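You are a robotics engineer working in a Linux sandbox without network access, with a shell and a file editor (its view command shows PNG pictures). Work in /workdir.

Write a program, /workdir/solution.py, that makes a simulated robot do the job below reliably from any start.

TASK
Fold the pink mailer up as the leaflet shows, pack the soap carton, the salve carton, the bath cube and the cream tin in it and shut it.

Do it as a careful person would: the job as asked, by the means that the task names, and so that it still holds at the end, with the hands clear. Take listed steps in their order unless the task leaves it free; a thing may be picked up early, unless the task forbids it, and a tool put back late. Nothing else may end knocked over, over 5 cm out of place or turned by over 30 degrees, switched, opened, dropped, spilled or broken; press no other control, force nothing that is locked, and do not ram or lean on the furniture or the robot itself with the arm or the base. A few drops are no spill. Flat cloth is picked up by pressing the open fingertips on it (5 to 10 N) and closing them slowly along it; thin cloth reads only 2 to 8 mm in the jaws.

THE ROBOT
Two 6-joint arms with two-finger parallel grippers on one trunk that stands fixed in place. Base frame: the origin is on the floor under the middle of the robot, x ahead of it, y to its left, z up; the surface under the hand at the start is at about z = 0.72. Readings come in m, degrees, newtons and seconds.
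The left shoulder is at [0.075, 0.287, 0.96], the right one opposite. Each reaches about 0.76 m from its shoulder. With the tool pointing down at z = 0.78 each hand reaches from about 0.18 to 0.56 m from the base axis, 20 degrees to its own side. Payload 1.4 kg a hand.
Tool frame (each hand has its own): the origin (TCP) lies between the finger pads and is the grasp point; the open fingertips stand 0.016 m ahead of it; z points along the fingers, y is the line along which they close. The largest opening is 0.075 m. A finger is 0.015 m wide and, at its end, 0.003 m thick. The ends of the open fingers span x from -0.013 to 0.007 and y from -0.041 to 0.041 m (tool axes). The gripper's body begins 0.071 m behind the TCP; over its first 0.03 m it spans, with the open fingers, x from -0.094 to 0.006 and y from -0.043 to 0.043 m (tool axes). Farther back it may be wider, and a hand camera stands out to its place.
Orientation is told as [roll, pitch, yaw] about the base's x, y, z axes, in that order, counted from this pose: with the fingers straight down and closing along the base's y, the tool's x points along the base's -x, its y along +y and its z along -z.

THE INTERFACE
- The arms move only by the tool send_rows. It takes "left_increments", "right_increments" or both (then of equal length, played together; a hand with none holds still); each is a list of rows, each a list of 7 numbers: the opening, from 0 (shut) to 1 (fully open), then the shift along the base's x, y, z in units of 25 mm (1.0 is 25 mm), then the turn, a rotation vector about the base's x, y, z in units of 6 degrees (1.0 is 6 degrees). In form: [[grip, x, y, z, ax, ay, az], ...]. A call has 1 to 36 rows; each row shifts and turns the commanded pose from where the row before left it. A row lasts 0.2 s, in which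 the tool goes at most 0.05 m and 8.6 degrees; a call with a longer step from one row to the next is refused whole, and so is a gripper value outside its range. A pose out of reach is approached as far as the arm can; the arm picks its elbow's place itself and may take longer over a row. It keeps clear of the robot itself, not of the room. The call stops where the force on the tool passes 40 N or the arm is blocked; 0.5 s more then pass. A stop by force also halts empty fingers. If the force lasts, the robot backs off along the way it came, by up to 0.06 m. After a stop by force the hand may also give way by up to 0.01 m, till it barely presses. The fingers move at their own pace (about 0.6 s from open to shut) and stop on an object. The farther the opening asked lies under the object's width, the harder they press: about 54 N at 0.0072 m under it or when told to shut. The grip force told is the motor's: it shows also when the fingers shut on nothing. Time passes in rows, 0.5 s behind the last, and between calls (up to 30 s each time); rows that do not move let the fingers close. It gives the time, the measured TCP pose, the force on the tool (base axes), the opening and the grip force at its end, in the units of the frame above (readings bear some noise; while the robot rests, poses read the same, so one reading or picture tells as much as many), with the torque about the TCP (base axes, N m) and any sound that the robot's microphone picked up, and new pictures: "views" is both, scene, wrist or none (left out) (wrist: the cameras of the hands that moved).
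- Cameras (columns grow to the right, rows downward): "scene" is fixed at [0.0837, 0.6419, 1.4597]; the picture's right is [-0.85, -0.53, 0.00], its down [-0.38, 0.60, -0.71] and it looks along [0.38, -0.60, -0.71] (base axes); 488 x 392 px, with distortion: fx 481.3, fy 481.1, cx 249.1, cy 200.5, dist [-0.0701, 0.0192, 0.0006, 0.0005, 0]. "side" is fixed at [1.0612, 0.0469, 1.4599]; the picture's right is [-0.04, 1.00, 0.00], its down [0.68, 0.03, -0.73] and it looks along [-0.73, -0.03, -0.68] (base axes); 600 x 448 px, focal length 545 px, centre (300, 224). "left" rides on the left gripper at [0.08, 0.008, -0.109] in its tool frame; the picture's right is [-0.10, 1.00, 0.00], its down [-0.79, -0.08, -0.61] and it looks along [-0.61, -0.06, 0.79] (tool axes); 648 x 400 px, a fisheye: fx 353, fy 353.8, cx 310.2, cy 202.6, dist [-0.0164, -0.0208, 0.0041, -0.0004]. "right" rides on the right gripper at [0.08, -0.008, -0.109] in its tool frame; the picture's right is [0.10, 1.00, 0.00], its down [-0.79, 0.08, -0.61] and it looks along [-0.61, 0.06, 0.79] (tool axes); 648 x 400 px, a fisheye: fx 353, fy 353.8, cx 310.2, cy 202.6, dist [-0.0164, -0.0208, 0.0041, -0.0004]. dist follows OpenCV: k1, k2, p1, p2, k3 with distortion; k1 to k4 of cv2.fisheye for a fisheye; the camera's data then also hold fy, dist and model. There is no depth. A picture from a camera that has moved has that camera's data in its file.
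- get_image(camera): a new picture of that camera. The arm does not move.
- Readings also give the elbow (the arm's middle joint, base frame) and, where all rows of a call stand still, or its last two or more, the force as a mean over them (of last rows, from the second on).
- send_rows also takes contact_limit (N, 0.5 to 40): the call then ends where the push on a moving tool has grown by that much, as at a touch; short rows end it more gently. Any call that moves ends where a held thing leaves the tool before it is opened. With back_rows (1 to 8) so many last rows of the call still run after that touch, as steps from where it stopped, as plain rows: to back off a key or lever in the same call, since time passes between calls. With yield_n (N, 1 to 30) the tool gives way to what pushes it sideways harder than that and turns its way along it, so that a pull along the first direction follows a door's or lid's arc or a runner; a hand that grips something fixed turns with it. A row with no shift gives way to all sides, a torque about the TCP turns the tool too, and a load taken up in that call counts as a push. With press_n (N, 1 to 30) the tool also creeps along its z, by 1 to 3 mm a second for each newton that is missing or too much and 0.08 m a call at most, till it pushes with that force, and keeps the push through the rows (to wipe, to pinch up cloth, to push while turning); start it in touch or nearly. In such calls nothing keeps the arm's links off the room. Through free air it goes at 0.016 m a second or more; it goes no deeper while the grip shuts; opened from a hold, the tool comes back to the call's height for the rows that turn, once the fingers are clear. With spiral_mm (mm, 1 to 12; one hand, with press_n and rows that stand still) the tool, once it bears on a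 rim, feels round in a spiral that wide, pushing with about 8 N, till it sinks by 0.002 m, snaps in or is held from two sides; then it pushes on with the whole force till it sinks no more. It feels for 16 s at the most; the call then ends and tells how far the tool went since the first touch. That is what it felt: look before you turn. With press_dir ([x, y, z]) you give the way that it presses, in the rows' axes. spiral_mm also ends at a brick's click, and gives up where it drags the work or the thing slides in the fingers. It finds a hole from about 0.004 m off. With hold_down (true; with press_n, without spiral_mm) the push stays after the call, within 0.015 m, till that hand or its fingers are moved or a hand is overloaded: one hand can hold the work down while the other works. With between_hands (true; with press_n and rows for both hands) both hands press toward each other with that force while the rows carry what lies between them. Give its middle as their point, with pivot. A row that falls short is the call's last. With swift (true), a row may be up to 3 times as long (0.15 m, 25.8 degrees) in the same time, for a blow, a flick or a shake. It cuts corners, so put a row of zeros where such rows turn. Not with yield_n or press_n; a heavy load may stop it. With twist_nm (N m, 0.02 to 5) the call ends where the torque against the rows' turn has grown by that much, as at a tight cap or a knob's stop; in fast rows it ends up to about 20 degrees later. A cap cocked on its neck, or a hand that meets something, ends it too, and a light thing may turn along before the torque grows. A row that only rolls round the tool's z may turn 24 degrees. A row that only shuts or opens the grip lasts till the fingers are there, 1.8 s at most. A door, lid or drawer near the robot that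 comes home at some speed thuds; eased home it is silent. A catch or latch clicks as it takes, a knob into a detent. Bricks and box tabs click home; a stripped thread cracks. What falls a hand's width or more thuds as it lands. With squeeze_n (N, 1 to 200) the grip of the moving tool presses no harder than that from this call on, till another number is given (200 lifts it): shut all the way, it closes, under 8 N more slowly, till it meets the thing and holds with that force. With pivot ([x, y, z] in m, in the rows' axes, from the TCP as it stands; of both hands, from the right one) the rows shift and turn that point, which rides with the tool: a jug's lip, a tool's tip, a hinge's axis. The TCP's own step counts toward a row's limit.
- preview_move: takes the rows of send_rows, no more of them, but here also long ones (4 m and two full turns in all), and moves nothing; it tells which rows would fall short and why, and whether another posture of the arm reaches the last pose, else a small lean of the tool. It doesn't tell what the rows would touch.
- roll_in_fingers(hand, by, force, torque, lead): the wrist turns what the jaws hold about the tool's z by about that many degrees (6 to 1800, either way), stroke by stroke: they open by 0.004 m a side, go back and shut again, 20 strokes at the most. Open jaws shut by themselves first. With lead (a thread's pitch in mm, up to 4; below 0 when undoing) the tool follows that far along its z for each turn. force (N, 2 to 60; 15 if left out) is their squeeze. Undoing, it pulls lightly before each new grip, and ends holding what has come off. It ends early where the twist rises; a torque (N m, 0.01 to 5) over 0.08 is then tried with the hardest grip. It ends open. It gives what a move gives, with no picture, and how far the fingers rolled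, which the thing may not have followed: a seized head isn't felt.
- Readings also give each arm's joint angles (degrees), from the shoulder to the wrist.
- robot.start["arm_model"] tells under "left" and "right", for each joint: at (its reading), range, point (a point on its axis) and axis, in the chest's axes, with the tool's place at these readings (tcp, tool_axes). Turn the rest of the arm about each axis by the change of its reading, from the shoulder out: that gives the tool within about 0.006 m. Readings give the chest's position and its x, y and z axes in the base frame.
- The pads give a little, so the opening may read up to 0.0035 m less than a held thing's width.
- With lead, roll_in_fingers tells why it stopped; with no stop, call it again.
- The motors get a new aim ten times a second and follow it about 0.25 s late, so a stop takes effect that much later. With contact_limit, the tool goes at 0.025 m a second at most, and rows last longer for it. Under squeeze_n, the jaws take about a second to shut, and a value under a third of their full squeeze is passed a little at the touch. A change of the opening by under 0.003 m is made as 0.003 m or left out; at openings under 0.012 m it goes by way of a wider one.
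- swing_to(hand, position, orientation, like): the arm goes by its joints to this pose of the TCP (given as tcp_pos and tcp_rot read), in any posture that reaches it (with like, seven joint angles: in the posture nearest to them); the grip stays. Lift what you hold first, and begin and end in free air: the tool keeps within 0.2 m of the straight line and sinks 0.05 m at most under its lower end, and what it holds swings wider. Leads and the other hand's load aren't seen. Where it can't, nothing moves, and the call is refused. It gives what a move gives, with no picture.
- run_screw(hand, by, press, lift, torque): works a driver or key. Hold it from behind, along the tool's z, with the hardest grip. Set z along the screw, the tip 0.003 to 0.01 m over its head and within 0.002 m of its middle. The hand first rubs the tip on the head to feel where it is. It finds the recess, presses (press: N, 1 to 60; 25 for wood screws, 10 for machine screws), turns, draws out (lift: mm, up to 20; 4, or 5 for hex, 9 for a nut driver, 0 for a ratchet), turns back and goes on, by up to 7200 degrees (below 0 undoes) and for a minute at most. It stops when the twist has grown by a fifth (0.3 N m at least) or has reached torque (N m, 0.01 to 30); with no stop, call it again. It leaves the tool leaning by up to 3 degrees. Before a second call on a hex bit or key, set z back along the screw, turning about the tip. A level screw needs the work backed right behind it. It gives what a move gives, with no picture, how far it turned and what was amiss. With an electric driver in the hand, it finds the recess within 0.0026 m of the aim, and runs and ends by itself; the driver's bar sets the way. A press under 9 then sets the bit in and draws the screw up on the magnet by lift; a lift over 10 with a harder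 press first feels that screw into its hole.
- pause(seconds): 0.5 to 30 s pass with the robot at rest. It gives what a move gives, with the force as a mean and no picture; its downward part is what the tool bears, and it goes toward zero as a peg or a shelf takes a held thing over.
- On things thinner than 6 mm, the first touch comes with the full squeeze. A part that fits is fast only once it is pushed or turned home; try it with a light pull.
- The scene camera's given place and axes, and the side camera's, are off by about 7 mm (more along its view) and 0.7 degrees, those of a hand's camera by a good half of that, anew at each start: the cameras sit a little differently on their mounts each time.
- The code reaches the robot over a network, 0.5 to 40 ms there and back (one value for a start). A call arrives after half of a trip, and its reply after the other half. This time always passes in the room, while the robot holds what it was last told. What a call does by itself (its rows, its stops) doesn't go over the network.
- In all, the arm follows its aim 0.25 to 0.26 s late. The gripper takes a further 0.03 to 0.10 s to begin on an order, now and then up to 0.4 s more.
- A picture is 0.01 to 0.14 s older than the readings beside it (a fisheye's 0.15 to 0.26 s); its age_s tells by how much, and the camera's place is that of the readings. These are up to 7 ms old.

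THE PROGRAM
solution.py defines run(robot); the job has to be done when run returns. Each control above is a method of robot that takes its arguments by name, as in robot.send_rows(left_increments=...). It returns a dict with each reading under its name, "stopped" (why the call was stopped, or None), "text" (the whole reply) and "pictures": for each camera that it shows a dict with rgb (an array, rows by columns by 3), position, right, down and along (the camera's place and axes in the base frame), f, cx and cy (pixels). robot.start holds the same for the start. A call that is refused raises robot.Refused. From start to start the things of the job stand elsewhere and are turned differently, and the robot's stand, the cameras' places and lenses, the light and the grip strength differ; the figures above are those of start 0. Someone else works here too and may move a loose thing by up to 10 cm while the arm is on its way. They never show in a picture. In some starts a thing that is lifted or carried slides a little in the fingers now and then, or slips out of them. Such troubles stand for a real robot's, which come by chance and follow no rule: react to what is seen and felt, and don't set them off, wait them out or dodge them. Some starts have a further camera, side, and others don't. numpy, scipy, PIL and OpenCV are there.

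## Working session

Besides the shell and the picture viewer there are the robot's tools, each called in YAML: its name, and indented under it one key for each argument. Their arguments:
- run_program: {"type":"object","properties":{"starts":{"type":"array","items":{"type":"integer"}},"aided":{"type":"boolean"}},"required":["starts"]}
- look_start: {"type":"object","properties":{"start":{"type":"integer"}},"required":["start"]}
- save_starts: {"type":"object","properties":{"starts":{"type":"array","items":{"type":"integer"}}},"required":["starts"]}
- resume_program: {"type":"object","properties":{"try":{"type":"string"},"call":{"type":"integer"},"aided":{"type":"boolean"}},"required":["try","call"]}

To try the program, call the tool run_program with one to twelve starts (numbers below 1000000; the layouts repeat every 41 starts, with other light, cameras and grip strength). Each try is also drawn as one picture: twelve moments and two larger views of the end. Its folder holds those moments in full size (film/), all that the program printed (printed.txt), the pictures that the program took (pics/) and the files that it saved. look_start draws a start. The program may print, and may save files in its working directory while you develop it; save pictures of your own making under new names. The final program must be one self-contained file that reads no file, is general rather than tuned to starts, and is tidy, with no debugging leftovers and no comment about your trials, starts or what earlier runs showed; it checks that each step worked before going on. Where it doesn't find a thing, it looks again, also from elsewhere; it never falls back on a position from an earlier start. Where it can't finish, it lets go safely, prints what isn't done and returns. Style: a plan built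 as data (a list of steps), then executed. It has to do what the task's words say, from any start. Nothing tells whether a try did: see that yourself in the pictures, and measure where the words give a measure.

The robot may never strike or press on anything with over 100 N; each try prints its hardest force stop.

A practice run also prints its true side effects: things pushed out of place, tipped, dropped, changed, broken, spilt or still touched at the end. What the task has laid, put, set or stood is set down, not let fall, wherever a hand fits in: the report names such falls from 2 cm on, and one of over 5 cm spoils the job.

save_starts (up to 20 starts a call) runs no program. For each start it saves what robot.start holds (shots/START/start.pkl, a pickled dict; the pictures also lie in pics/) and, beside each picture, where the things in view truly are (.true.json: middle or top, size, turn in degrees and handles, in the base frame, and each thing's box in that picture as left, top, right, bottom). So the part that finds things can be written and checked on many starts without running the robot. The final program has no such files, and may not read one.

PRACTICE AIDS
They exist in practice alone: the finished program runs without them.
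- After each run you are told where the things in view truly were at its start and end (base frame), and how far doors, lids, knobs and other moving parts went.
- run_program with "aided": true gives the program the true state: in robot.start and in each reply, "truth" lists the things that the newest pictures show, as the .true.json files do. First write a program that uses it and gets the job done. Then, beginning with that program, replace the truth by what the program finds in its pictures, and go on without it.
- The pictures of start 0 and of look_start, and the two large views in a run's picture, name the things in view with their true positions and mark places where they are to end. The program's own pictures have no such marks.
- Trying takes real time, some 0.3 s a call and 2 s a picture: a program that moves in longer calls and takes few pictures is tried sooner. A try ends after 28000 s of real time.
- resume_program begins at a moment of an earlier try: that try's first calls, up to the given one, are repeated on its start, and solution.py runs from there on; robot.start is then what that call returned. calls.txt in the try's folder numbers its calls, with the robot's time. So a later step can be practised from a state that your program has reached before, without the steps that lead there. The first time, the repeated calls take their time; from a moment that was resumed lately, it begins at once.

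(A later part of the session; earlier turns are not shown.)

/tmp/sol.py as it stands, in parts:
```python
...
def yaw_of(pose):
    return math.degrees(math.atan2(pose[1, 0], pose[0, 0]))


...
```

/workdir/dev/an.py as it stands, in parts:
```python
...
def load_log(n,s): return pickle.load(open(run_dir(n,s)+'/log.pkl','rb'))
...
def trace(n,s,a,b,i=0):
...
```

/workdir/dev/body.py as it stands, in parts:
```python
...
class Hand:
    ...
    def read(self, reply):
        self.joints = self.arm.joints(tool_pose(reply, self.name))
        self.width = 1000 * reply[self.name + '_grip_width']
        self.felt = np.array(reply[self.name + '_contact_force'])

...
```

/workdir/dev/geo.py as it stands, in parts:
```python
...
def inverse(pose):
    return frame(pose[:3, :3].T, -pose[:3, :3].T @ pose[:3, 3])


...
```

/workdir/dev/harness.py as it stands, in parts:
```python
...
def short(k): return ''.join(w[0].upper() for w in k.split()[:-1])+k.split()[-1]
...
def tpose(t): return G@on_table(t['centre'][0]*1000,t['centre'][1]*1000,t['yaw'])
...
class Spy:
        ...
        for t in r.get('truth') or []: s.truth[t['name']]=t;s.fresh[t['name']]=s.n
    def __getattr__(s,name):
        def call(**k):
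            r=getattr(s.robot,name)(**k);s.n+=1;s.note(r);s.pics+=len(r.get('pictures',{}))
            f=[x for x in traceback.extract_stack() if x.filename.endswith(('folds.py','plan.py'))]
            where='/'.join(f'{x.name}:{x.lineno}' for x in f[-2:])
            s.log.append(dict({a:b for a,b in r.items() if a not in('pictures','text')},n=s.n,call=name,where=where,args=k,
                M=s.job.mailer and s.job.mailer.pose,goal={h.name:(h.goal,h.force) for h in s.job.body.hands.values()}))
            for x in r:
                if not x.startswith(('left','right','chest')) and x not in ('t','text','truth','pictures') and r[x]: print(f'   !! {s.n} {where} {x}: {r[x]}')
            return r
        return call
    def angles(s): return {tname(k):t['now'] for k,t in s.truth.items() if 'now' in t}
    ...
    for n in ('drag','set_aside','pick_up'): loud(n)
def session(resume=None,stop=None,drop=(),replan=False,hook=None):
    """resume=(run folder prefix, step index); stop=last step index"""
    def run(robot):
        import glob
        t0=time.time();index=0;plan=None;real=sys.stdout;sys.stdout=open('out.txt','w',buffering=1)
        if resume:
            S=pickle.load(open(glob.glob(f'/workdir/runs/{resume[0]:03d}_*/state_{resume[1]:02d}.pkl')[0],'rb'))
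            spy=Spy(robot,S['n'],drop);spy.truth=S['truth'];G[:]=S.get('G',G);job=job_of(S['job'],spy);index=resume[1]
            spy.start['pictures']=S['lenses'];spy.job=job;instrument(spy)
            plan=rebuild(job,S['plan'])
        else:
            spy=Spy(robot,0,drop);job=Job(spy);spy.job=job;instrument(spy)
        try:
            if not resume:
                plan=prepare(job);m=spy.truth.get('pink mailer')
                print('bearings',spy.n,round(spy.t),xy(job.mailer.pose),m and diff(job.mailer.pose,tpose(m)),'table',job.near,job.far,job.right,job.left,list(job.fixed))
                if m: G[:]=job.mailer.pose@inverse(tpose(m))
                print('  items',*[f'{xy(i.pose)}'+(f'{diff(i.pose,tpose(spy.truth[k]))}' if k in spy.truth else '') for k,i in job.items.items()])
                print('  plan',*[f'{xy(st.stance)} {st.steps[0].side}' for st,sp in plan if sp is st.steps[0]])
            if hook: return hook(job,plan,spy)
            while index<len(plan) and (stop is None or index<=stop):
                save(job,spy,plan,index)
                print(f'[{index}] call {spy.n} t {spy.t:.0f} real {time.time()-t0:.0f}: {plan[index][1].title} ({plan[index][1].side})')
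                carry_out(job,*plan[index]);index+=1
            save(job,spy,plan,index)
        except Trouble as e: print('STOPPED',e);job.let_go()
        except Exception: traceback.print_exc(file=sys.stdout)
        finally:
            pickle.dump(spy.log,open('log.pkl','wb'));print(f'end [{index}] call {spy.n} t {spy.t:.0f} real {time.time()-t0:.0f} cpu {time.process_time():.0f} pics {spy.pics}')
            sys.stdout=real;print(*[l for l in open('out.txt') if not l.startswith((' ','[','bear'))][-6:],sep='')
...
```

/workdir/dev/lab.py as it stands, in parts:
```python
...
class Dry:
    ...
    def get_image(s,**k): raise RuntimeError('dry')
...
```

```bash
cat /tmp/a.txt; cd /workdir/runs; for d in 088*; do echo == $d; grep -v "look [lr] at" $d/out.txt | grep -v "pick_up\|  item " | sed -n '/^\[2\]/,$p' | cut -c1-200 | head -48; done
```

```text
9 [476.  50. -71.] 350.0 [386.  50. -70.]l [ 384.   93. -116.]l [424. -20. -92.]l 0 D 1 D 2 Asa D Acr 3 4 5 6 7 8 9 10 11 12 | t 774 n 268 p 175 cpu 46
13 [ 468.   18. -120.] 400.0 [ 410.  -66. -115.]r [ 420.  102. -111.]l [426. -20. -92.]l 0 Asa Acr D 1 D Aso 2 D 3 4 5 6 7 8 9 10 11 12 | t 803 n 276 p 178 cpu 46
== 088_start12
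[2] call 224 t 429 real 656: fold the left ears in (left)
  224 drag [420. -20. -94.]
  236 look lr at [424.  -1. -97.] moved [ 7.3  5.9 -0.9] ERR [-0.   0.6 -0. ]
  241 look lr at [422. -21. -94.] moved [ 1.6 -2.6  0.2] ERR [-0.9  0.6 -0.2]
  250 look lr at [421. -19. -94.] moved [-1.   1.4 -0.2] ERR [-1.9  1.  -0.3]
  268 look lr at [421. -19. -94.] moved [-0.5  0.6 -0.2] ERR [-2.1  1.5 -0.4] LBear 87(78) LFear 87(80) | front 75~77
[3] call 268 t 519 real 813: fold the right ears in (right)
  286 look lr at [421. -20. -94.] moved [-0.1 -0.3  0.2] ERR [-1.7  0.7 -0.3] RBear 90(79) RFear 68(84)
[4] call 286 t 563 real 893: lift the end of the left side (left)
  301 look lr at [421. -18. -94.] moved [-0.2  2.2  0.1] ERR [-1.7  1.5 -0.3] Linner 9(14)
[5] call 301 t 592 real 945: lift the end of the right side (right)
  316 look lr at [421. -17. -94.] moved [-0.7  0.9 -0.2] ERR [-1.8  1.1 -0.4] Rinner 11(14)
[6] call 316 t 622 real 996: fold the right side wall (right)
  354 look lr at [421. -19. -95.] moved [-1.4 -0.9 -1. ] ERR [-0.5 -0.7 -0.3] Router 51(51) | front 82~83 Rinner 67~90 Rtop 37~90 RFear 84~68 back 79~80
fold the right side wall: the right outer is at 51 degrees
  358 look lr at [421. -19. -95.] moved [-0.2  0.1  0. ] ERR [-0.7 -0.5 -0.3] Router 52(51)
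  386 look lr at [431. -26. -96.] moved [ 8.9 -8.  -0.5] ERR [-1.1 -1.8 -0.7] Router 5(6) | Rtop 117~90 RBear 90~90 RFear 99~68 back 73~74
fold the right side wall: the right outer is at 5 degrees
  390 look lr at [431. -26. -96.] moved [-0.2  0.3  0. ] ERR [-1.3 -1.5 -0.7] Router 5(6)
fold the right side wall: the side has not come up
  413 look lr at [430. -23. -96.] moved [-0.8  2.5  0.1] ERR [-1.4  1.3 -0.6] Router 6(6)
fold the right side wall: the side has not come up
  436 look lr at [431. -23. -96.] moved [-0.8  2.6  0.2] ERR [-1.1  2.1 -0.6] Router 6(6)
STOPPED could not fold the right side wall
end [6] call 436 t 855 real 1354 cpu 74 pics 195
== 088_start13
[2] call 237 t 447 real 683: fold the left ears in (left)
  237 drag [422. -27. -93.]
  248 look lr at [424. -41. -91.] moved [-0.1 -3.5  0.7] ERR [-1.3  0.7  0.8]
  253 look lr at [424. -31. -92.] moved [ 1.8 -2.4  0.5] ERR [-1.1  0.2  0.2]
  258 look lr at [423. -29. -93.] moved [ 1.  -1.8  0.4] ERR [-0.9 -0.2  0.9]
  267 look lr at [423. -29. -93.] moved [-0.5 -0.1 -0.2] ERR [-1.4 -0.3  0.7]
  285 look lr at [423. -29. -93.] moved [ 0.7  0.2 -0.2] ERR [-0.9 -0.2  0.7] LBear 89(79) LFear 89(82) | front 76~78
[3] call 285 t 536 real 837: fold the right ears in (right)
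  303 look lr at [423. -29. -93.] moved [0.3 0.1 0.1] ERR [-0.7 -0.5  0.8] RBear 92(80) RFear 88(81)
[4] call 303 t 581 real 922: lift the end of the left side (left)
  318 look lr at [423. -28. -93.] moved [-0.3  1.7  0. ] ERR [-0.8 -0.1  0.8] Linner 11(14)
[5] call 318 t 611 real 980: lift the end of the right side (right)
  333 look lr at [423. -28. -93.] moved [-1.   0.8 -0.1] ERR [-0.4  0.3  0.8] Rinner 12(13)
[6] call 333 t 640 real 1033: fold the right side wall (right)
  371 look lr at [423. -35. -95.] moved [ 0.1 -6.8 -2.7] ERR [-1.6 -3.4  0.2] Router 49(52) | RFear 81~88 Rinner 72~90 Rtop 31~90 front 82~85 back 78~78
fold the right side wall: the right outer is at 49 degrees
  375 look lr at [425. -33. -95.] moved [1.1 2.3 0.6] ERR [-0.5 -1.1  0.8] Router 50(52)
   !! 383 fold_side:223/roll_in:191 stopped: stopped in row 32 (right hand): the held thing left the tool; the commanded pose is now the measured one
   !! 383 fold_side:223/roll_in:191 stopped in row 32 (right hand): the held thing left the tool; the commanded pose is now the measured one
fold the right side wall: a move was stopped: stopped in row 32 (right hand): the held thing left the tool; the commanded pose is now the measured one
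  393 look lr at [434. -30. -98.] moved [ 9.   3.4 -3.4] ERR [-0.3 -0.4  0.5] Router 14(16) | Rinner 21~90 Rtop 76~90
  432 look lr at [413. -54. -97.] moved [-20.5 -24.9   1. ] ERR [ 0.4 -0.2  0.4] Router 10(12) | Rinner 65~90 Rtop 117~90 front 74~77 back 73~74 LBear 73~89
fold the right side wall: the right outer is at 10 degrees
  438 look lr at [414. -53. -97.] moved [0.6 0.9 0.3] ERR [1.  0.7 0.7] Router 10(12)
  477 look lr at [394. -62. -97.] moved [-19.1  -8.5  -0.2] ERR [-4.1  6.4 -2.3] Router -2(12) | RFear 68~88 Rinner 51~90 Rtop 130~90 front 66~78 LBear 68~89
fold the right side wall: the right outer is at -2 degrees
  483 look lr at [398. -69. -94.] moved [ 4.3 -6.7  2.4] ERR [ 0.1 -0.4  0.1] Router 10(12)
STOPPED could not fold the right side wall
end [6] call 483 t 942 real 1445 cpu 83 pics 216
== 088_start24
== 088_start3
[2] call 193 t 396 real 631: fold the left ears in (left)
  193 set_aside salve carton
  204 set_aside cream tin
  215 drag [424.  -8. -90.]
  227 look lr at [418.   0. -97.] moved [-1.   0.8 -4.3] ERR [-0.3 -0.5  0.3]
  232 look lr at [424.  -7. -92.] moved [ 0.1  0.1 -1.2] ERR [ 0.3 -0.5  0.3]
  241 look lr at [423.  -6. -92.] moved [-0.5  1.2 -0.1] ERR [-0.2  0.6  0.2]
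  241 drag [424.  -8. -90.]
  252 look lr at [426.  -7. -92.] moved [ 2.4  0.6 -1.6] ERR [ 2.  -0.7  0.3]
  257 look lr at [426.  -7. -92.] moved [ 1.7  0.9 -1.6] ERR [ 1.6 -0.5  0.4]
  262 look lr at [425.  -6. -91.] moved [ 0.7  1.4 -0.6] ERR [ 1.6 -0.9  0.3]
  271 look lr at [423.  -5. -91.] moved [-1.6  1.4 -0.1] ERR [0.  0.4 0.2]
  289 look lr at [423.  -5. -91.] moved [-1.4  0.5 -0.1] ERR [-0.4  0.6  0.3] LBear 88(79) LFear 86(82) | front 76~78
[3] call 289 t 561 real 908: fold the right ears in (right)
  307 look lr at [423.  -6. -91.] moved [-0.2 -0.4  0.1] ERR [-1.5  0.   0.2] RBear 88(80) RFear 90(85)
[4] call 307 t 606 real 997: lift the end of the left side (left)
  322 look lr at [423.  -4. -91.] moved [-1.4  2.1 -0.1] ERR [-0.8  1.   0.1] Linner 13(13)
[5] call 322 t 635 real 1048: lift the end of the right side (right)
  337 look lr at [423.  -3. -91.] moved [-0.3  0.4 -0.1] ERR [-0.6  0.1 -0. ] Rinner 13(14)
[6] call 337 t 665 real 1095: fold the right side wall (right)
  375 look lr at [ 432.   69. -100.] moved [ 7.7 73.  -8.5] ERR [-0.1  0.5  0.5] Router 32(48) | front 81~83 back 78~78
fold the right side wall: the right outer is at 32 degrees
  381 look lr at [ 433.   69. -100.] moved [0.7 0.4 0.1] ERR [0.6 0.8 0.6] Router 43(42)
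  406 look lr at [432.  67. -98.] moved [-1.1 -2.   1.4] ERR [1.3 1.3 0.1] Router 50(52) | Rinner 72~90 Rtop 33~90
fold the right side wall: the right outer is at 50 degrees
  410 look lr at [432.  67. -98.] moved [0.1 0.3 0.1] ERR [1.4 1.6 0.2] Router 50(52)
  435 look lr at [427.  65. -98.] moved [-4.9 -1.  -0.1] ERR [ 0.1 -0.3  0.2] Router 13(15) | RFear 32~90 front 69~71
fold the right side wall: the right outer is at 13 degrees
  439 look lr at [428.  66. -98.] moved [1.1 0.7 0.3] ERR [1.2 0.5 0.4] Router 13(15)
  479 look lr at [424.  64. -98.] moved [-2.5 -2.   0.4] ERR [ 0.3 -1.5  0.6] Router 3(8) | RFear 16~90
fold the right side wall: the right outer is at 3 degrees
  483 look lr at [424.  65. -97.] moved [0.3 0.8 0.1] ERR [ 0.6 -0.7  0.7] Router 2(8)
STOPPED could not fold the right side wall
end [6] call 483 t 964 real 1580 cpu 90 pics 217
== 088_start5
[2] call 206 t 408 real 634: fold the left ears in (left)
  206 drag [422. -35. -94.]
  217 look lr at [428. -50. -90.] moved [ 7.4 -6.3  1.3] ERR [-0.4 -0.  -0.4]
  222 look lr at [424. -37. -94.] moved [ 1.7 -0.3  0.1] ERR [-0.8 -0.2 -0.6]
  231 look lr at [424. -36. -94.] moved [-0.3  0.9 -0. ] ERR [-1.2  0.7 -0.6]
  249 look lr at [424. -36. -94.] moved [-0.1 -0.8 -0.1] ERR [-1.5  0.2 -0.6] LBear 90(81) LFear 89(83)
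[3] call 249 t 495 real 779: fold the right ears in (right)
  267 look lr at [423. -36. -94.] moved [-0.5  0.   0.3] ERR [-2.   0.3 -0.5] RBear 89(80) RFear 73(82) | front 75~77
[4] call 267 t 539 real 859: lift the end of the left side (left)
  282 look lr at [423. -36. -93.] moved [-1.   0.2  0.1] ERR [-2.3  0.5 -0.5] Linner 10(14)
[5] call 282 t 568 real 916: lift the end of the right side (right)
  297 look lr at [423. -37. -94.] moved [-0.3 -0.5 -0. ] ERR [-1.2 -0.  -0.5] Rinner 13(14)
[6] call 297 t 598 real 968: fold the right side wall (right)
  335 look lr at [ 433.   38. -100.] moved [ 9.3 74.8 -6.1] ERR [-0.8  1.8  0.2] Router 40(46) | RFear 82~73 back 79~78
fold the right side wall: the right outer is at 40 degrees
  341 look lr at [ 434.   36. -100.] moved [ 0.7 -2.   0. ] ERR [-0.1 -0.2  0.2] Router 42(41)
  366 look lr at [428.  34. -99.] moved [-5.7 -2.4  1.1] ERR [-1.1 -0.5  0.2] Router 51(52) | front 81~83 Rtop 32~90 Rinner 72~90
fold the right side wall: the right outer is at 51 degrees
  370 look lr at [429.  34. -99.] moved [0.6 0.3 0.1] ERR [-0.5 -0.2  0.2] Router 51(52)
  395 look lr at [432.  27. -99.] moved [ 3.8 -6.8  0.3] ERR [-1.1  0.9  0.5] Router 14(15)
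fold the right side wall: the right outer is at 14 degrees
  399 look lr at [432.  26. -99.] moved [-0.3 -1.4 -0.1] ERR [-1.4 -0.6  0.3] Router 14(15)
fold the right side wall: the side has not come up
  422 look lr at [433.  27. -99.] moved [0.4 0.5 0.6] ERR [0.  0.2 0.3] Router 20(15)
STOPPED could not fold the right side wall
end [6] call 422 t 853 real 1377 cpu 78 pics 184
== 088_start9
[2] call 191 t 388 real 574: fold the left ears in (left)
  191 drag [416. -20. -94.]
  203 look lr at [420. -31. -89.] moved [ 7.9 -5.7  1.7] ERR [-1.1  1.  -0.8]
  208 look lr at [418. -20. -94.] moved [ 1.5  1.5 -0.3] ERR [-2.5  1.8 -0.1]
  217 look lr at [416. -20. -94.] moved [-1.5 -0.8 -0. ] ERR [-3.1 -0.  -0.1]
  235 look lr at [417. -20. -94.] moved [-0.1  0.8 -0. ] ERR [-2.8  0.6 -0.1] LBear 92(80) LFear 85(82)
[3] call 235 t 477 real 716: fold the right ears in (right)
  253 look lr at [417. -21. -94.] moved [ 0.1 -0.8  0.1] ERR [-2.6 -0.4 -0.1] RBear 89(78) RFear 88(83) | front 75~77
[4] call 253 t 522 real 793: lift the end of the left side (left)
  268 look lr at [417. -21. -94.] moved [-0.9 -0.3  0.1] ERR [-3.   0.2 -0. ] Linner 9(12)
[5] call 268 t 551 real 846: lift the end of the right side (right)
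  283 look lr at [416. -23. -94.] moved [-0.9 -1.8  0. ] ERR [-3.3  0.3  0. ] Rinner 12(14)
[6] call 283 t 581 real 899: fold the right side wall (right)
  321 look lr at [416. -27. -95.] moved [-1.7 -3.7 -1.7] ERR [-3.7 -1.2 -0.7] Router 51(51) | RFear 83~88 front 82~82 Rtop 39~90 Rinner 66~90 back 79~79
fold the right side wall: the right outer is at 51 degrees
  325 look lr at [417. -26. -95.] moved [1.2 0.9 0.4] ERR [-2.6 -0.3 -0.3] Router 52(51)
   !! 336 fold_side:223/roll_in:196 stopped: stopped in row 16 (right hand): the held thing left the tool; the commanded pose is now the measured one
   !! 336 fold_side:223/roll_in:196 stopped in row 16 (right hand): the held thing left the tool; the commanded pose is now the measured one
fold the right side wall: a move was stopped: stopped in row 16 (right hand): the held thing left the tool; the commanded pose is now the measured one
  346 look lr at [422. -24. -98.] moved [ 4.5  0.3 -2.6] ERR [-0.9  0.1 -0.8] Router 16(16) | Rtop 96~90 Rinner 7~90
fold the right side wall: a move was stopped: None
fold the right side wall: no clear way for the left hand to [430.  46.  80.]
STOPPED could not fold the right side wall
end [6] call 386 t 801 real 1239 cpu 66 pics 163
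```

```bash
cd /workdir/dev; python3 - <<'E'
from an import *
trace(88,12,316,350);print();trace(88,3,337,372)
for e in load_log(88,24)[:12]: print(e['n'],e['call'],e['where'],[ (k,e[k]) for k in e if 'reach' in k])
E
sed -n 200,262p lab.py
```

```text
317 stand_up_side:155 r [224.7  -3.2  26.1] off [ 1.2 -2.1 -1.6] w 36.0
321 hold_down:21 l [56.7 -1.  26.8] off [ 1.7 -1.  -1.2] w 0.0
322 hold_down:22 l [57.7 -2.7  2.7] off [ 2.7 -2.7 -0.3] w 0.0
323 stand_up_side:158 r [200.8  -3.1  17.4] off [ 0.4 -2.1 -1.4] w 36.0
324 stand_up_side:159 r [ 65.4  -3.7 114.9] off [ 3.  -1.4 -0.4] w 36.0
325 stand_up_side:161 r [184.3  -3.  111.3] off [ 0.5 -1.2 -2.5] w 36.0
326 lift_off:26 l [56.6 -0.1 73.4] off [ 1.6 -0.1  0.4] w 0.0
330 gather:171 l [73.6 -0.6 76.6] off [ 2.9 -0.6 -3.7] w 74.3
334 gather:172 l [73.6 -0.7 56.3] off [ 2.9 -0.7 -6. ] w 74.1
335 gather:173 l [74.3 -2.6 44.5] off [ 5.6 -2.6 -6.8] w 21.6
336 roll_in:190 r [205.  -17.8  48.8] off [-0.6 -3.4 -2.9] w 60.1
337 roll_in:191 r [ 97.  -22.4   5.5] off [ 8.  -4.4 -2.5] w 36.5
338 roll_in:192 r [ 96.6 -20.4   6.4] off [ 1.6 -2.4 -2.6] w 8.5
339 roll_in:199 r [ 94.  -21.    6.9] off [-1.  -3.  -2.4] w 12.7
340 roll_in:200 r [ 95.6 -20.9   6.6] off [ 0.6 -2.9 -2.4] w 9.0
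341 roll_in:202 r [ 95.5 -22.3   5.2] off [ 1.5 -4.3 -1.5] w 9.0
342 roll_in:202 r [ 95.6 -23.4   4.1] off [ 1.6 -5.4 -1.8] w 9.0
343 roll_in:202 r [ 98.1 -27.7   0.7] off [ 4.1 -9.7 -4.3] w 9.0
344 roll_in:204 r [ 95.5 -20.1   6.7] off [ 0.5 -2.1 -0.8] w 23.9
345 roll_in:205 r [ 95.9 -21.4  73.8] off [ 0.9 -3.4 -1.2] w 0.0
346 roll_in:206 r [ 91.8 -23.8  60.4] off [-2.2 -5.8 -1.6] w 0.0
347 roll_in:207 r [ 95.  -29.5  82.3] off [-1.  -1.5 -2.7] w 0.0
348 lift_off:26 l [79.2  1.1 84.7] off [ 0.5  1.1 -1.7] w 21.7
349 carry_out:280 l [ 186.6 -150.5  172. ] off [0.8 1.4 2. ] w 0.0
350 carry_out:280 r [196.2  46.9 167.8] off [ 2.3 -2.4 -2.2] w 0.0

338 stand_up_side:155 r [223.7  -2.9  27.9] off [ 0.3 -1.9  0.2] w 36.1
342 hold_down:21 l [57.8 -2.1 25.5] off [ 2.8 -2.1 -2.5] w 0.0
343 hold_down:22 l [59.3 -3.1  4.7] off [ 4.3 -3.1  1.7] w 0.0
344 stand_up_side:158 r [201.1  -4.4  18.7] off [ 0.7 -3.4 -0. ] w 36.1
345 stand_up_side:159 r [ 63.1  -3.  115.6] off [ 0.7 -0.8  0.3] w 36.1
346 stand_up_side:161 r [183.6  -2.5 113.2] off [-0.1 -0.8 -0.7] w 36.1
347 lift_off:26 l [57.   2.  72.8] off [ 2.   2.  -0.2] w 0.0
351 gather:171 l [72.2  0.5 77.7] off [ 1.6  0.5 -2.7] w 74.5
355 gather:172 l [74.3  3.3 59.5] off [ 3.6  3.3 -2.8] w 74.2
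356 gather:173 l [73.4  1.8 47.7] off [ 4.7  1.8 -3.7] w 21.3
357 roll_in:190 r [203.4 -17.9  50.7] off [-1.7 -3.6 -1.6] w 59.9
358 roll_in:191 r [105.9 -29.4   2.4] off [ 16.9 -11.4  -5.6] w 36.1
359 roll_in:192 r [ 97.3 -24.9   6.5] off [ 2.3 -6.9 -2.5] w 0.0
360 roll_in:199 r [ 98.2 -24.5   7.1] off [ 3.2 -6.5 -2.2] w 12.9
361 roll_in:200 r [ 97.2 -23.4   6.6] off [ 2.2 -5.4 -2.4] w 0.0
362 roll_in:202 r [ 99.1 -27.2   1.1] off [ 5.1 -9.2 -5.7] w 0.0
363 roll_in:202 r [ 99.2 -28.4   0.3] off [  5.2 -10.4  -5.5] w 0.0
364 roll_in:202 r [101.2 -30.9  -1.2] off [  7.2 -12.9  -6.2] w 0.0
365 roll_in:204 r [ 99.6 -24.9   4.3] off [ 4.6 -6.9 -3.2] w 24.1
366 roll_in:205 r [ 96.1 -23.6  73.8] off [ 1.1 -5.6 -1.2] w 0.0
367 roll_in:206 r [121.  -61.8  24.6] off [ 27.  -43.8 -37.4] w 0.0
368 roll_in:207 r [ 95.1 -29.9  86.1] off [-0.9 -1.9  1.1] w 0.0
369 lift_off:26 l [80.3  1.2 84.9] off [ 1.7  1.2 -1.4] w 22.1
370 carry_out:280 l [200.9  30.3 167.7] off [ 3.4 -0.8 -2.3] w 0.0
371 carry_out:280 r [197.5  34.9 168.6] off [ 1.2 -3.4 -1.4] w 0.0
1 get_image prepare:297 []
2 get_image prepare:297 []
3 get_image prepare:297 []
4 get_image prepare:297 []
5 send_rows prepare:297 [('right hand out of reach, approached as far as the arm can', "row 10 (row 10: the arm would meet the robot's body; short by 0.01 m and 3.0 degrees)")]
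6 send_rows prepare:301 []
7 send_rows prepare:301 []
8 send_rows prepare:301 []
9 send_rows prepare:301 []
10 get_image prepare:297 []
11 get_image prepare:297 []
12 get_image prepare:297 []
def roll(B,o0=40,N=40):
    w=60;v=0;lv=-30;tip=lambda w:(0,w/2,0)
    B.travel(B.own,at(chain(o0,1,16,42,v,16),mo(0,42,-20),tip(w)),w);dry(B)
    path=[]
    for o,t,i,lu,w,d,f in ((o0+2,1,17,42,60,3,0),(68,8,22,35,60,3,0),(80,20,35,35,60,2,0),(80,40,48,18,60,1,1),(80,55,60,12,60,0,1.5),(82,68,72,6,54,0,1.5),(85,80,80,0,40,0,1)):
        P=panel_poses({'outerR':o,'topR':t,'innerR':i})['innerR']
        path.append((at(chain(o,t,i,42,v,d),mo(0,lu,lv),tip(w)),w,P[:3,2]*f))
    B.go('roll',own=path,speed=7);B.ang(B.own.name)
    B.go('shut',own=[(at([96,v,17],mo(0,0,lv)),0,[0,0,0])],wait=5,squeeze_n=N);B.ang(B.own.name)
    B.go('open',own=[(at([96,v,16],mo(0,0,lv)),12),(at([96,v,16.5],mo(0,0,lv)),24)],wait=2,squeeze_n=200);B.ang(B.own.name);dry(B,outerR=90,topR=90,innerR=90)
    O=mo(0,0,lv);B.go(own=[at([96,-25,75],O),(at([95,-15,75],O),0)],speed=12,say=False)
    B.go('press',own=[at([94.5,-10,62],O),(None,None,[0,0,-16])],wait=2,speed=5)
    B.go(own=[(None,None,[0,0,0]),at([96,-25,85],O)],say=False);B.ang(B.own.name)
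def clasp(B,F=6,v=-12):
    O=mo(0,0,-28);B.travel(B.oth,at([-95,v-20,80],O),30)
    B.go(oth=[at([-95,v,40],O),(at([-95,v,39],O),0)],wait=3,speed=10,squeeze_n=20,say=False);B.go(oth=[(None,None,[0,0,-F])],say=False)
def unclasp(B,v=-12):
    O=mo(0,0,-28);B.go(oth=[(None,None,[0,0,0]),(at([-95,v,40],O),30),at([-95,v-22,82],O)],squeeze_n=200,say=False,speed=12)
def gather(B,F=13):
    O=mo(-90,44,0);tip=(-22,0,-18);f=push([0,0,-F],O,tip);B.s*=-1
    B.travel(B.own,at([99,0,78],O,tip),74)
    B.go('on',own=[at([99,0,60],O,tip),(None,None,f)],speed=6,wait=1,say=False)
    B.go('gather',own=[(at([98,0,56],O,tip),48,f),(at([97,0,49],O,tip),22,f)],speed=1.2,wait=1);B.ang(B.own.name);B.s*=-1
    B.A.update(front=89,back=90)
def ungather(B):
    B.s*=-1;B.go(own=[(None,None,[0,0,0]),frame(origin=[10,0,35])@B.at(B.own)],say=False);B.s*=-1
def roll(B,o0=40,N=200):
    w=60;v=-18;lv=-22;tip=lambda w:(0,w/2,0)
    B.travel(B.own,at(chain(o0,1,16,42,v,16),mo(0,42,-20),tip(w)),w);dry(B)
    path=[]
    for o,t,i,lu,w,d,f in ((o0+2,1,17,42,60,3,0),(68,8,22,35,60,3,0),(80,20,35,35,60,2,0),(80,40,48,18,60,1,1),(80,55,60,12,60,0,1.5),(82,68,72,6,54,0,1.5)):
        P=panel_poses({'outerR':o,'topR':t,'innerR':i})['innerR']
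        path.append((at(chain(o,t,i,42,v,d),mo(0,lu,lv),tip(w)),w,P[:3,2]*f))
        if B.dry: B.go(own=path[-1:]);dry(B,t,outerR=o,topR=t,innerR=i)
    B.go('roll',own=path[-1 if B.dry else 0:]+[(at([93,v,14],mo(0,0,lv)),44,[1.5,0,-2]),(at([89,v,7],mo(0,0,lv)),36,[1.5,0,-2.5])],speed=7,wait=1);B.ang(B.own.name);dry(B,outerR=90,topR=95,innerR=60)
    B.go('shut',own=[(at([92,v,7],mo(0,0,lv)),18,[0,0,-1]),(at([95,v,7.5],mo(0,3,lv)),0,[0,0,0])],wait=3,speed=1.5,squeeze_n=N);B.ang(B.own.name)
    for k in range(3):
        if B.own.width<11.5: break
        B.go('wiggle',own=[at([95,v,7.5],mo(0,a,lv)) for a in (8,-4,8,0)],wait=1,speed=3);B.ang(B.own.name)
    if B.own.width>11.5: raise Trouble('not shut')
    B.go('open',own=[(at([95,v,7],mo(0,0,lv)),12),(at([95,v,7.5],mo(0,0,lv)),24)],wait=2,squeeze_n=200);B.ang(B.own.name);dry(B,outerR=90,topR=90,innerR=90)
    O=mo(0,0,lv);B.go(own=[at([96,v-12,75],O),(at([95,v,75],O),0)],speed=12,say=False)
    B.go('press',own=[at([94,v,62],O),(None,None,[0,0,-16])],wait=2,speed=5)
    B.go(own=[(None,None,[0,0,0]),at([96,v-10,85],O)],say=False);B.ang(B.own.name)
def roll(B,o0=40):
    w=60;v=-18;lv=-22;tip=lambda w:(0,w/2,0);O=mo(0,0,lv);n=B.own.name;S='R' if B.s>0 else 'L'
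    B.A.update({'outer'+S:o0,'top'+S:1,'inner'+S:16})
    B.travel(B.own,at(chain(o0,1,16,42,v,16),mo(0,42,-20),tip(w)),w);dry(B)
    path=[]
    for o,t,i,lu,w,d,f in ((o0+2,1,17,42,60,3,0),(68,8,22,35,60,3,0),(80,20,35,35,60,2,0),(80,40,48,18,60,1,1),(80,55,60,12,60,0,1.5),(82,68,72,6,54,0,1.5)):
        P=panel_poses({'outerR':o,'topR':t,'innerR':i})['innerR']
        path.append((at(chain(o,t,i,42,v,d),mo(0,lu,lv),tip(w)),w,P[:3,2]*f))
    B.go('roll',own=path+[(at([93,v,14],O),44,[1.5,0,-2]),(at([89,v,8],O),36,[1.5,0,-2.5])],speed=7,wait=1);B.ang(n);dry(B,outerR=90,topR=95,innerR=60)
    B.go('shut',own=[(at([92,v,8.5],O),18,[0,0,-1]),(at([95,v,9],mo(0,3,lv)),0,[0,0,0])],wait=3,speed=1.5,squeeze_n=200)
    for k in range(3):
        if B.own.width<11.5: break
        B.go('wiggle',own=[at([95,v,9],mo(0,a,lv)) for a in (8,-4,8,0)],wait=1,speed=3);B.ang(n)
    if B.own.width>11.5: raise Trouble('not shut')
    w=B.own.width-.6
    B.go('ease',own=[(at([95,v,9.3],O),13)],wait=1,say=False);B.go('light',own=[(at([95,v,9],O),w)],wait=3);print(B.reply[n+'_grasp_force'])
    for f in (10,17,24):
        r=B.go(f'f{f}',own=[(at([94,v,8-f/8],O),None,[0,0,-f])],wait=2)
        if 'heard' in r: break
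```

```bash
cd /workdir/runs; grep -l heard */printed.txt; for d in $(grep -l heard 0[3-7]*/printed.txt | tail -7); do echo == $d; grep -B9 -A3 heard $d | cut -c1-190 | tail -26; done
```

```text
066_start37/printed.txt
073_start37/printed.txt
074_start37/printed.txt
== 066_start37/printed.txt
195 f4 r [ 98.8 -15.7  63.7] off [  4.3 -10.7   0.7] w 0.6
  !! 195 heard click, click
    196 at [ 1.  -0.1] 0 z0.721 t0 {'topR': 80.5, 'innerR': 98.7}
197 f8 r [ 98.8 -16.1  63.4] off [  4.3 -11.1   0.4] w 0.6
    198 at [ 1.  -0.1] 0 z0.721 t0 {}
== 073_start37/printed.txt
    176 at [2.1 0.9] 0 z0.722 t0 {}
17.8
177 f8 r [ 98.1 -17.8  10.1] off [2.6 0.2 3.4] w 8.8
    178 at [2.1 0.9] 0 z0.721 t0 {}
17.6
179 f14 r [ 98.9 -18.1   9.3] off [ 3.4 -0.1  3.2] w 8.8
    180 at [2.1 0.9] 0 z0.721 t0 {'innerR': 106.4, 'topR': 73.8}
18.5
181 f20 r [ 99.3 -19.1   7.8] off [ 3.8 -1.1  2.3] w 9.0
  !! 181 heard click, click
    182 at [2.1 0.9] 0 z0.721 t0 {'innerR': 100.2, 'topR': 80.2}
18.4
183 open r [ 96.9 -18.2   9.2] off [ 1.9 -0.2  1.7] w 24.2
== 074_start37/printed.txt
196 raise l [ 63.4  -3.  113.2] off [ 1.  -0.7 -2.1] w 35.5
    197 at [-0.1 -1. ] 0 z0.721 t0 {'innerL': 26.8, 'topL': 8.4, 'outerL': 87.3}
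198 off l [183.5  -2.1 113.3] off [-0.3 -0.3 -0.6] w 35.5
200 roll l [ 90.2 -18.6   6.8] off [ 1.2 -0.6 -1.2] w 36.1
    201 at [-0.1 -1. ] 0 z0.721 t0 {'front earL': 89.4, 'innerL': 62.2, 'outerL': 89.0, 'topL': 98.1, 'back earL': 89.4}
202 shut l [ 94.5 -17.5   7.1] off [-0.5  0.5 -1.9] w 8.8
204 light l [ 93.9 -17.7   8.3] off [-1.1  0.3 -0.7] w 9.2
6.6
205 f10 l [ 94.7 -18.9   6. ] off [ 0.7 -0.9 -0.7] w 9.2
  !! 205 heard click, click
206 open l [ 95.8 -18.3   7.1] off [ 0.8 -0.3 -0.4] w 24.3
    207 at [ 0.9 -1.1] 0 z0.721 t0 {'innerL': 99.4, 'topL': 79.8}
209 press l [ 94.  -21.6  59. ] off [-0.  -3.6 -3. ] w 0.0
```

```bash
cd /workdir/runs; for n in 064 065 066 070 071 072 073; do echo == $n; tail -22 ${n}_start37/printed.txt | cut -c1-150 | grep -v "{}$"; done
```

```text
== 064
    166 at [0. 0.] 0 z0.721 t0 {'outerR': 35.7}
169 80 20 35 r [111.2   3.1  85.2] off [4.1 0.  0.2] w 59.7
170 80 40 48 r [94.1  2.2 68.2] off [ 1.1 -0.1  1.8] w 59.8
    171 at [ 1.  -0.1] 0 z0.721 t0 {'topR': 35.5, 'innerR': 38.7, 'outerR': 90.4, 'front earR': 90.0, 'back earR': 90.0}
172 80 55 60 r [93.2  1.1 47.6] off [ 1.1 -0.4 -0.1] w 59.8
    173 at [ 1.  -0.1] 0 z0.721 t0 {'topR': 74.2}
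174 82 68 72 r [96.4  1.5 33.6] off [1.  0.8 1.3] w 54.0
    175 at [ 1.  -0.1] 0 z0.721 t0 {'topR': 98.0, 'outerR': 88.5, 'innerR': 41.0}
176 85 80 80 r [98.4  2.8 26.3] off [0.5 2.8 2.9] w 40.6
    177 at [ 1.  -0.1] 0 z0.721 t0 {'innerR': 58.0}
178 shut r [90.2  1.4 17.3] off [-5.8  1.4  0.3] w 24.2
    179 at [ 1.  -0.1] 0 z0.721 t0 {'innerR': 64.7, 'topR': 96.2}
180 hard r [96.4  1.3 17.3] off [0.4 1.3 0.8] w 8.6
    183 at [ 1.  -0.1] 0 z0.721 t0 {'innerR': 109.7, 'topR': 70.5}
real 36 sim 390.1
== 065
left_tcp_rot: [1.7, 44.5, 95.0]
left_contact_force: [-1.7, 0.6, 13.9]
left_mean force: [-1.36, 1.38, 14.45]
left_wrist_torque: [0.26, 0.02, 0.06]
left_grip_width: 0.0205
left_grasp_force: 0.2
left_joint angles: [11.9, 40.7, 0.0, 123.5, 2.1, 47.2, 111.5]
left_elbow: [0.2477, 0.2601, 1.1601]
right_tcp_pos: [0.397, -0.1037, 0.7434]
right_tcp_rot: [-2.2, -24.1, 4.8]
right_contact_force: [0.3, 0.5, -1.0]
right_mean force: [0.86, 0.11, -0.91]
right_wrist_torque: [-0.02, -0.01, 0.06]
right_grip_width: 0.0395
right_grasp_force: 0.0
right_joint angles: [33.0, 36.4, 0.0, 116.3, 6.8, 103.1, 26.3]
right_elbow: [0.208, -0.204, 1.173]
right joints allow a turn about the tool's z of: [90.0, -150.0]
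chest position: [-0.0002, -0.0, 0.9599]
chest axes: [[1.0, 0.0, 0.0002], [0.0, 1.0, 0.0], [-0.0002, 0.0, 1.0]]
real 15 sim 395.9
== 066
195 f4 r [ 98.8 -15.7  63.7] off [  4.3 -10.7   0.7] w 0.6
  !! 195 heard click, click
    196 at [ 1.  -0.1] 0 z0.721 t0 {'topR': 80.5, 'innerR': 98.7}
197 f8 r [ 98.8 -16.1  63.4] off [  4.3 -11.1   0.4] w 0.6
199 f14 r [ 99.1 -17.   62.5] off [  4.6 -12.   -0.5] w 0.6
    200 at [ 1.  -0.1] 0 z0.721 t0 {'topR': 85.2, 'innerR': 94.0}
201 f20 r [ 99.4 -18.3  61. ] off [  4.9 -13.3  -2. ] w 0.6
    202 at [ 1.  -0.1] 0 z0.721 t0 {'topR': 88.6, 'innerR': 91.8}
203  r [ 96.7 -21.4  87. ] off [ 0.7 -1.4  2. ] w 0.6
205  l [79.6 -3.3 81.5] off [-1.3 -1.   0.6] w 21.5
real 26 sim 407.4
== 070
168 shut r [90.9  4.4 23.6] off [-5.1  4.4  6.6] w 19.8
    169 at [ 1.  -0.1] 0 z0.721 t0 {'innerR': 78.8, 'outerR': 90.3, 'topR': 84.9}
170 open r [90.3  4.3 24. ] off [-5.7  4.3  7.5] w 24.2
    171 at [0. 0.] 0 z0.721 t0 {'innerR': 80.7, 'outerR': 88.6, 'topR': 81.0}
173 press r [ 98.5 -17.1  61.5] off [ 4.  -7.1 -0.5] w 0.0
    175 at [ 4.6 -6.3] -4 z0.721 t0 {'innerR': 42.9, 'back earL': 75.8, 'front earL': 76.0, 'topR': 51.4, 'front earR': 87.6, 'outerR': 50.6, 'back ea
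    177 at [ 4.6 -6.3] -4 z0.721 t0 {'front earR': 80.1, 'back earR': 81.1}
182 in l [204.4  -3.   16.6] off [ 4.  -2.  -2.2] w 35.6
183 raise l [ 67.5  -0.4 113.1] off [ 5.1  1.9 -2.2] w 35.6
    184 at [-14.  25.] 6 z0.721 t0 {'innerL': 27.2, 'topR': 67.7, 'front earR': 129.1, 'outerR': 69.7, 'topL': 9.1, 'back earR': 85.6, 'front earL': 9
185 off l [183.7  -2.3 112.8] off [-0.  -0.5 -1. ] w 35.5
    186 at [-14.  25.] 6 z0.721 t0 {'innerL': 15.8, 'topL': 1.4}
188 roll l [133.   -2.8  27.3] off [35.1 -2.8  3.9] w 40.6
    189 at [-14.  25.] 6 z0.721 t0 {'front earL': 73.2, 'topL': 24.0, 'outerL': 46.8, 'innerL': 39.9, 'back earL': 81.3}
190 shut l [113.1  10.8  43.4] off [17.1 10.8 26.4] w 13.4
    191 at [-13.  30.] 3 z0.721 t0 {'topL': 15.1, 'front earL': 85.4, 'outerL': 81.2, 'innerL': 12.2, 'front earR': 113.0, 'outerR': 64.4, 'back earL'
192 open l [101.9  12.3  45.4] off [ 5.9 12.3 28.9] w 24.4
    193 at [-13.  31.] 3 z0.721 t0 {'topL': 7.1, 'front earL': 88.1, 'outerL': 87.0, 'innerL': 5.6}
195 press l [108.4 -18.4  65.6] off [13.9 -8.4  3.6] w 2.1
    197 at [-14.  31.] 4 z0.726 t3 {'front earR': 122.6, 'innerL': -7.7, 'topL': 13.9, 'outerR': 68.5, 'outerL': 84.0, 'back earR': 92.9}
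    201 at [12. 21.] 1 z0.727 t3 {'front earL': 80.8, 'innerL': 1.4, 'topL': 19.7, 'front earR': 80.1, 'outerL': 67.7, 'topR': 50.7, 'front': 68.1, 'o
real 261 sim 446.2
== 071
170 open r [ 94.1 -15.1  12.3] off [-0.9  2.9  4.8] w 23.9
    171 at [ 1.  -0.1] 0 z0.721 t0 {'innerR': 108.7}
173 press r [ 94.3 -20.3  63.7] off [ 0.3 -2.3  1.7] w 0.0
182 in l [200.1  -1.1  18.6] off [-0.3 -0.1 -0.1] w 35.5
183 raise l [ 62.8  -1.6 114.3] off [ 0.3  0.7 -1.1] w 35.5
    184 at [ 0.9 -2.1] 1 z0.721 t0 {'topR': 72.4, 'innerL': 27.1, 'topL': 8.6, 'outerL': 86.9, 'front earL': 88.9}
185 off l [183.9  -2.4 112.7] off [ 0.2 -0.7 -1.1] w 35.5
    186 at [ 0.9 -2.1] 1 z0.721 t0 {'innerL': 15.8, 'topL': 1.4, 'front': 82.4}
188 roll l [119.2 -21.2  25. ] off [30.2 -3.2 18. ] w 41.1
    189 at [ 0.9 -2.1] 1 z0.721 t0 {'front earL': 76.7, 'topL': 58.5, 'outerL': 43.3, 'innerL': 8.6}
190 shut l [120.8 -19.5  24.8] off [25.8 -1.5 17.3] w 41.1
    191 at [ 0.9 -2.1] 1 z0.721 t0 {'topR': 69.6, 'innerR': 110.5, 'outerL': 41.4}
192 wiggle l [118.7 -20.8  25.8] off [23.7 -2.8 18.3] w 39.3
    193 at [ 0.9 -2.1] 1 z0.721 t0 {'topR': 60.6, 'innerR': 119.0, 'outerL': 44.2}
194 wiggle l [118.3 -20.7  25.9] off [23.3 -2.7 18.4] w 38.5
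196 wiggle l [117.9 -20.6  26.2] off [22.9 -2.6 18.7] w 38.1
TROUBLE 197 not shut
real 154 sim 452.1
== 072
170 f2 r [ 96.1 -18.7   7.4] off [ 0.6 -0.7  0.1] w 8.7
31.7
172 f8 r [ 96.5 -19.3   7.1] off [ 1.  -1.3  0.4] w 8.7
31.8
174 f14 r [ 97.  -19.9   6.7] off [ 1.5 -1.9  0.6] w 8.7
31.3
176 f20 r [ 97.8 -21.4   5.8] off [ 2.3 -3.4  0.3] w 8.7
31.2
178 open r [ 95.2 -17.6   8.9] off [0.2 0.4 1.4] w 23.7
    179 at [ 1.  -0.1] 0 z0.721 t0 {'innerR': 106.0, 'topR': 73.0}
real 23 sim 405.5
== 073
170 ease r [ 91.4 -18.3  10.2] off [-3.6 -0.3  1.6] w 23.5
171 hard r [ 96.6 -18.4  10.4] off [ 1.6 -0.4  1.7] w 8.5
    172 at [2.1 0.9] 0 z0.722 t0 {'innerR': 109.0, 'topR': 71.2}
50.4
173 ease r [ 95.6 -17.   10.9] off [0.6 1.  1.9] w 13.4
    174 at [2.1 0.9] 0 z0.721 t0 {'topR': 69.6}
175 light r [ 96.8 -17.4  10.7] off [1.8 0.6 2. ] w 8.8
17.8
177 f8 r [ 98.1 -17.8  10.1] off [2.6 0.2 3.4] w 8.8
17.6
179 f14 r [ 98.9 -18.1   9.3] off [ 3.4 -0.1  3.2] w 8.8
    180 at [2.1 0.9] 0 z0.721 t0 {'innerR': 106.4, 'topR': 73.8}
18.5
181 f20 r [ 99.3 -19.1   7.8] off [ 3.8 -1.1  2.3] w 9.0
  !! 181 heard click, click
    182 at [2.1 0.9] 0 z0.721 t0 {'innerR': 100.2, 'topR': 80.2}
18.4
183 open r [ 96.9 -18.2   9.2] off [ 1.9 -0.2  1.7] w 24.2
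real 39 sim 410.3
```

```bash
cd /workdir/dev; python3 - <<'E'
s=open('harness.py').read()
s=s.replace("""    def __getattr__(s,name):
        def call(**k):
""","""    peek=0;shown={}
    def send_rows(s,**k):
        call=s.__getattr__('send_rows');keys=[x for x in k if x.endswith('_increments')];n=len(k[keys[0]])
        where=[x.name for x in traceback.extract_stack()]
        if not s.peek or 'travel' in where or not any(w in where for w in s.within): return call(**k)
        heard=None
        for a in range(0,n,s.peek):
            r=call(**dict(k,**{x:k[x][a:a+s.peek] for x in keys}));heard=r.get('heard') or heard
            o=f"    {s.n} {s.log[-1]['where'].split('/')[-1]} {min(n,a+s.peek)}/{n}"
            s.get_image(camera=s.cam);m=s.truth.get('pink mailer');M=s.job.mailer.pose
            for x in keys:
                h=copy.copy(s.job.body.hands[x.split('_')[0]]);h.read(r);mi=np.diag([h.side,1,1,1])
                o+=f" {h.name[0]} {(mi@inverse(M)@h.pose)[:3,3]} w {h.width:.1f}"+(f" N {r[h.name+'_grasp_force']:.0f}" if r[h.name+'_grasp_force']>2 else '')
            if m:
                D=inverse(M)@tpose(m);D=np.r_[D[:2,3],yaw_of(D)]
                if np.abs(D-s.shown.get('box',0)).max()>1.5: o+=f' BOX {D.round()}';s.shown['box']=D
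                if m['tilt']>1: o+=f" tilt {m['tilt']}"
            ch={c:v for c,v in s.angles().items() if abs(v-s.shown.get(c,0))>=2};s.shown.update(ch)
            print(o,*[f'{short(c)} {v:.0f}' for c,v in ch.items()])
            if r['stopped']: break
        return dict(r,heard=heard) if heard else r
    def __getattr__(s,name):
        def call(**k):
""")
s=s.replace("goal={h.name:(h.goal,h.force) for h in s.job.body.hands.values()}))","goal={h.name:(h.goal,h.force,h.aim,h.wanted,h.way,h.opening) for h in s.job.body.hands.values()},A=s.job.mailer and s.job.mailer.angles))")
s=s.replace("replan=False,hook=None):","hook=None,peek=0,within=(),cam='side',attempts=None):")
s=s.replace("        try:\n            if not resume:","        spy.peek,spy.within,spy.cam=peek,within,cam\n        if attempts: P.ATTEMPTS=attempts\n        try:\n            if not resume:")
open('harness.py','w').write(s)
E
cat > /workdir/solution.py <<'E'
import sys; sys.path.insert(0,'/workdir/dev')
from harness import *
run=session(resume=('088_start3',6),stop=6,peek=5,within=('roll_in','gather'),attempts=1)
E
sed -i "s|glob.glob(f'/workdir/runs/{resume\[0\]:03d}_\*/state_{resume\[1\]:02d}.pkl')\[0\]|f'/workdir/runs/{resume[0]}/state_{resume[1]:02d}.pkl'|" harness.py; grep -n "state_" harness.py | head -5; cat /workdir/runs/088_start3/out.txt | sed -n '/^\[6\]/,+6p'
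```

```text
60:def state_of(job):
104:            S=pickle.load(open(f'/workdir/runs/{resume[0]}/state_{resume[1]:02d}.pkl','rb'))
133:    pickle.dump(dict(job=state_of(job),n=spy.n,G=G,truth=spy.truth,lenses=lenses,plan=[(st.stance,sp.title,sp.side) for st,sp in plan]),open(f'state_{index:02d}.pkl','wb'))
[6] call 337 t 665 real 1095: fold the right side wall (right)
  341 look r at [424.  -4. -91.] moved [ 1.  -0.3  0.1] ERR [ 0.4 -0.1  0.1]
  350 look r at [424.  -5. -91.] moved [ 0.5 -1.2 -0. ] ERR [-0.6 -1.1 -0. ] Router 42(42)
  354 look l at [426.  -4. -91.] moved [1.9 1.2 0.2] ERR [1.3 0.  0.2]
  375 look lr at [ 432.   69. -100.] moved [ 7.7 73.  -8.5] ERR [-0.1  0.5  0.5] Router 32(48) | front 81~83 back 78~78
fold the right side wall: the right outer is at 32 degrees
  381 look lr at [ 433.   69. -100.] moved [0.7 0.4 0.1] ERR [0.6 0.8 0.6] Router 43(42)
```

resume_program:
  try: "088_start3"
  call: 337
  aided: true

```text
start 3: the program ran to its end; ended at 757 s after 83 calls; force stops 0; side effects: none; picture: runs/089_start3/film.png
truly, at the start (base frame, m): pink mailer middle [0.449, 0.122, 0.721], turned -95.0 degrees; soap carton middle [0.391, 0.396, 0.73], turned -108.0 degrees; pink mailer inside top [0.453, 0.121, 0.723], turned -95.0 degrees; salve carton middle [0.347, -0.232, 0.73], turned -91.0 degrees; bath cube middle [0.456, 0.406, 0.731], turned -93.0 degrees; cream tin middle [0.476, -0.248, 0.729], turned -112.0 degrees; pink mailer right front ear middle [0.356, 0.011, 0.721], turned to -0.0 degrees (shut 90.0, open 0.0); pink mailer right inner wall middle [0.431, -0.069, 0.721], turned to 0.0 degrees (shut 90.0, open 0.0); pink mailer right wall top middle [0.434, -0.037, 0.721], turned to 0.0 degrees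 (shut 90.0, open 0.0); pink mailer right outer wall middle [0.437, -0.005, 0.721], turned to -0.0 degrees (shut 90.0, open 0.0); pink mailer right back ear middle [0.519, -0.004, 0.721], turned to 0.0 degrees (shut 90.0, open 0.0); pink mailer front wall middle [0.367, 0.13, 0.721], turned to 0.0 degrees (shut 90.0, open 0.0); pink mailer back wall middle [0.532, 0.114, 0.721], turned to -0.0 degrees (shut 90.0, open 0.0); pink mailer right lid wing middle [0.603, -0.002, 0.721], turned to 0.0 degrees (shut 90.0, open 0.0); pink mailer left front ear middle [0.379, 0.248, 0.721], turned to -0.0 degrees (shut 90.0, open 0.0); pink mailer lid middle [0.613, 0.106, 0.721], turned to -0.0 degrees (shut 90.0, open 0.0)
truly, at the end (base frame, m): pink mailer middle [0.423, -0.009, 0.721], turned -92.0 degrees; soap carton middle [0.353, 0.423, 0.73], turned -108.0 degrees; pink mailer inside top [0.427, -0.009, 0.723], turned -92.0 degrees; salve carton middle [0.352, -0.366, 0.73], turned -121.0 degrees; bath cube middle [0.456, 0.406, 0.731], turned -93.0 degrees; cream tin middle [0.512, -0.354, 0.729], turned -110.0 degrees; pink mailer right lid wing middle [0.497, -0.119, 0.83], turned to -0.9 degrees (shut 90.0, open 0.0); pink mailer left lid wing middle [0.503, 0.097, 0.83], turned to 0.1 degrees (shut 90.0, open 0.0); pink mailer right wall top middle [0.419, -0.143, 0.771], turned to 33.0 degrees (shut 90.0, open 0.0); pink mailer right inner wall middle [0.419, -0.117, 0.783], turned to 75.4 degrees (shut 90.0, open 0.0); pink mailer left inner wall middle [0.428, 0.182, 0.729], turned to 13.3 degrees (shut 90.0, open 0.0); pink mailer right back ear middle [0.456, -0.109, 0.753], turned to 80.0 degrees (shut 90.0, open 0.0); pink mailer right outer wall middle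 [0.419, -0.125, 0.744], turned to 51.6 degrees (shut 90.0, open 0.0); pink mailer left back ear middle [0.462, 0.089, 0.753], turned to 79.3 degrees (shut 90.0, open 0.0); pink mailer left wall top middle [0.428, 0.151, 0.722], turned to -0.5 degrees (shut 90.0, open 0.0); pink mailer left front ear middle [0.391, 0.09, 0.752], turned to 82.4 degrees (shut 90.0, open 0.0)
truly, parts that move: pink mailer right front ear turns from 90 (shut) to 0 (open) degrees: -0 at the start, -1.2 to 164.4 on the way, 84.7 at the end; pink mailer right inner wall turns from 90 (shut) to 0 (open) degrees: 0 at the start, 0 to 138.7 on the way, 75.4 at the end; pink mailer right wall top turns from 90 (shut) to 0 (open) degrees: 0 at the start, -0.4 to 60.4 on the way, 33 at the end; pink mailer right outer wall turns from 90 (shut) to 0 (open) degrees: -0 at the start, -0.1 to 90.6 on the way, 51.6 at the end; pink mailer right back ear turns from 90 (shut) to 0 (open) degrees: 0 at the start, -1.2 to 155.4 on the way, 80 at the end; pink mailer front wall turns from 90 (shut) to 0 (open) degrees: 0 at the start, 0 to 139.7 on the way, 82 at the end; pink mailer back wall turns from 90 (shut) to 0 (open) degrees: -0 at the start, -0 to 137.5 on the way, 78.3 at the end; pink mailer right lid wing turns from 90 (shut) to 0 (open) degrees: 0 at the start, -3.8 to 0 on the way, -0.9 at the end
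fold the right side wall: the right outer is at 50 degrees
STOPPED could not fold the right side wall
end [6] call 420 t 756 real 177 cpu 6 pics 44
```

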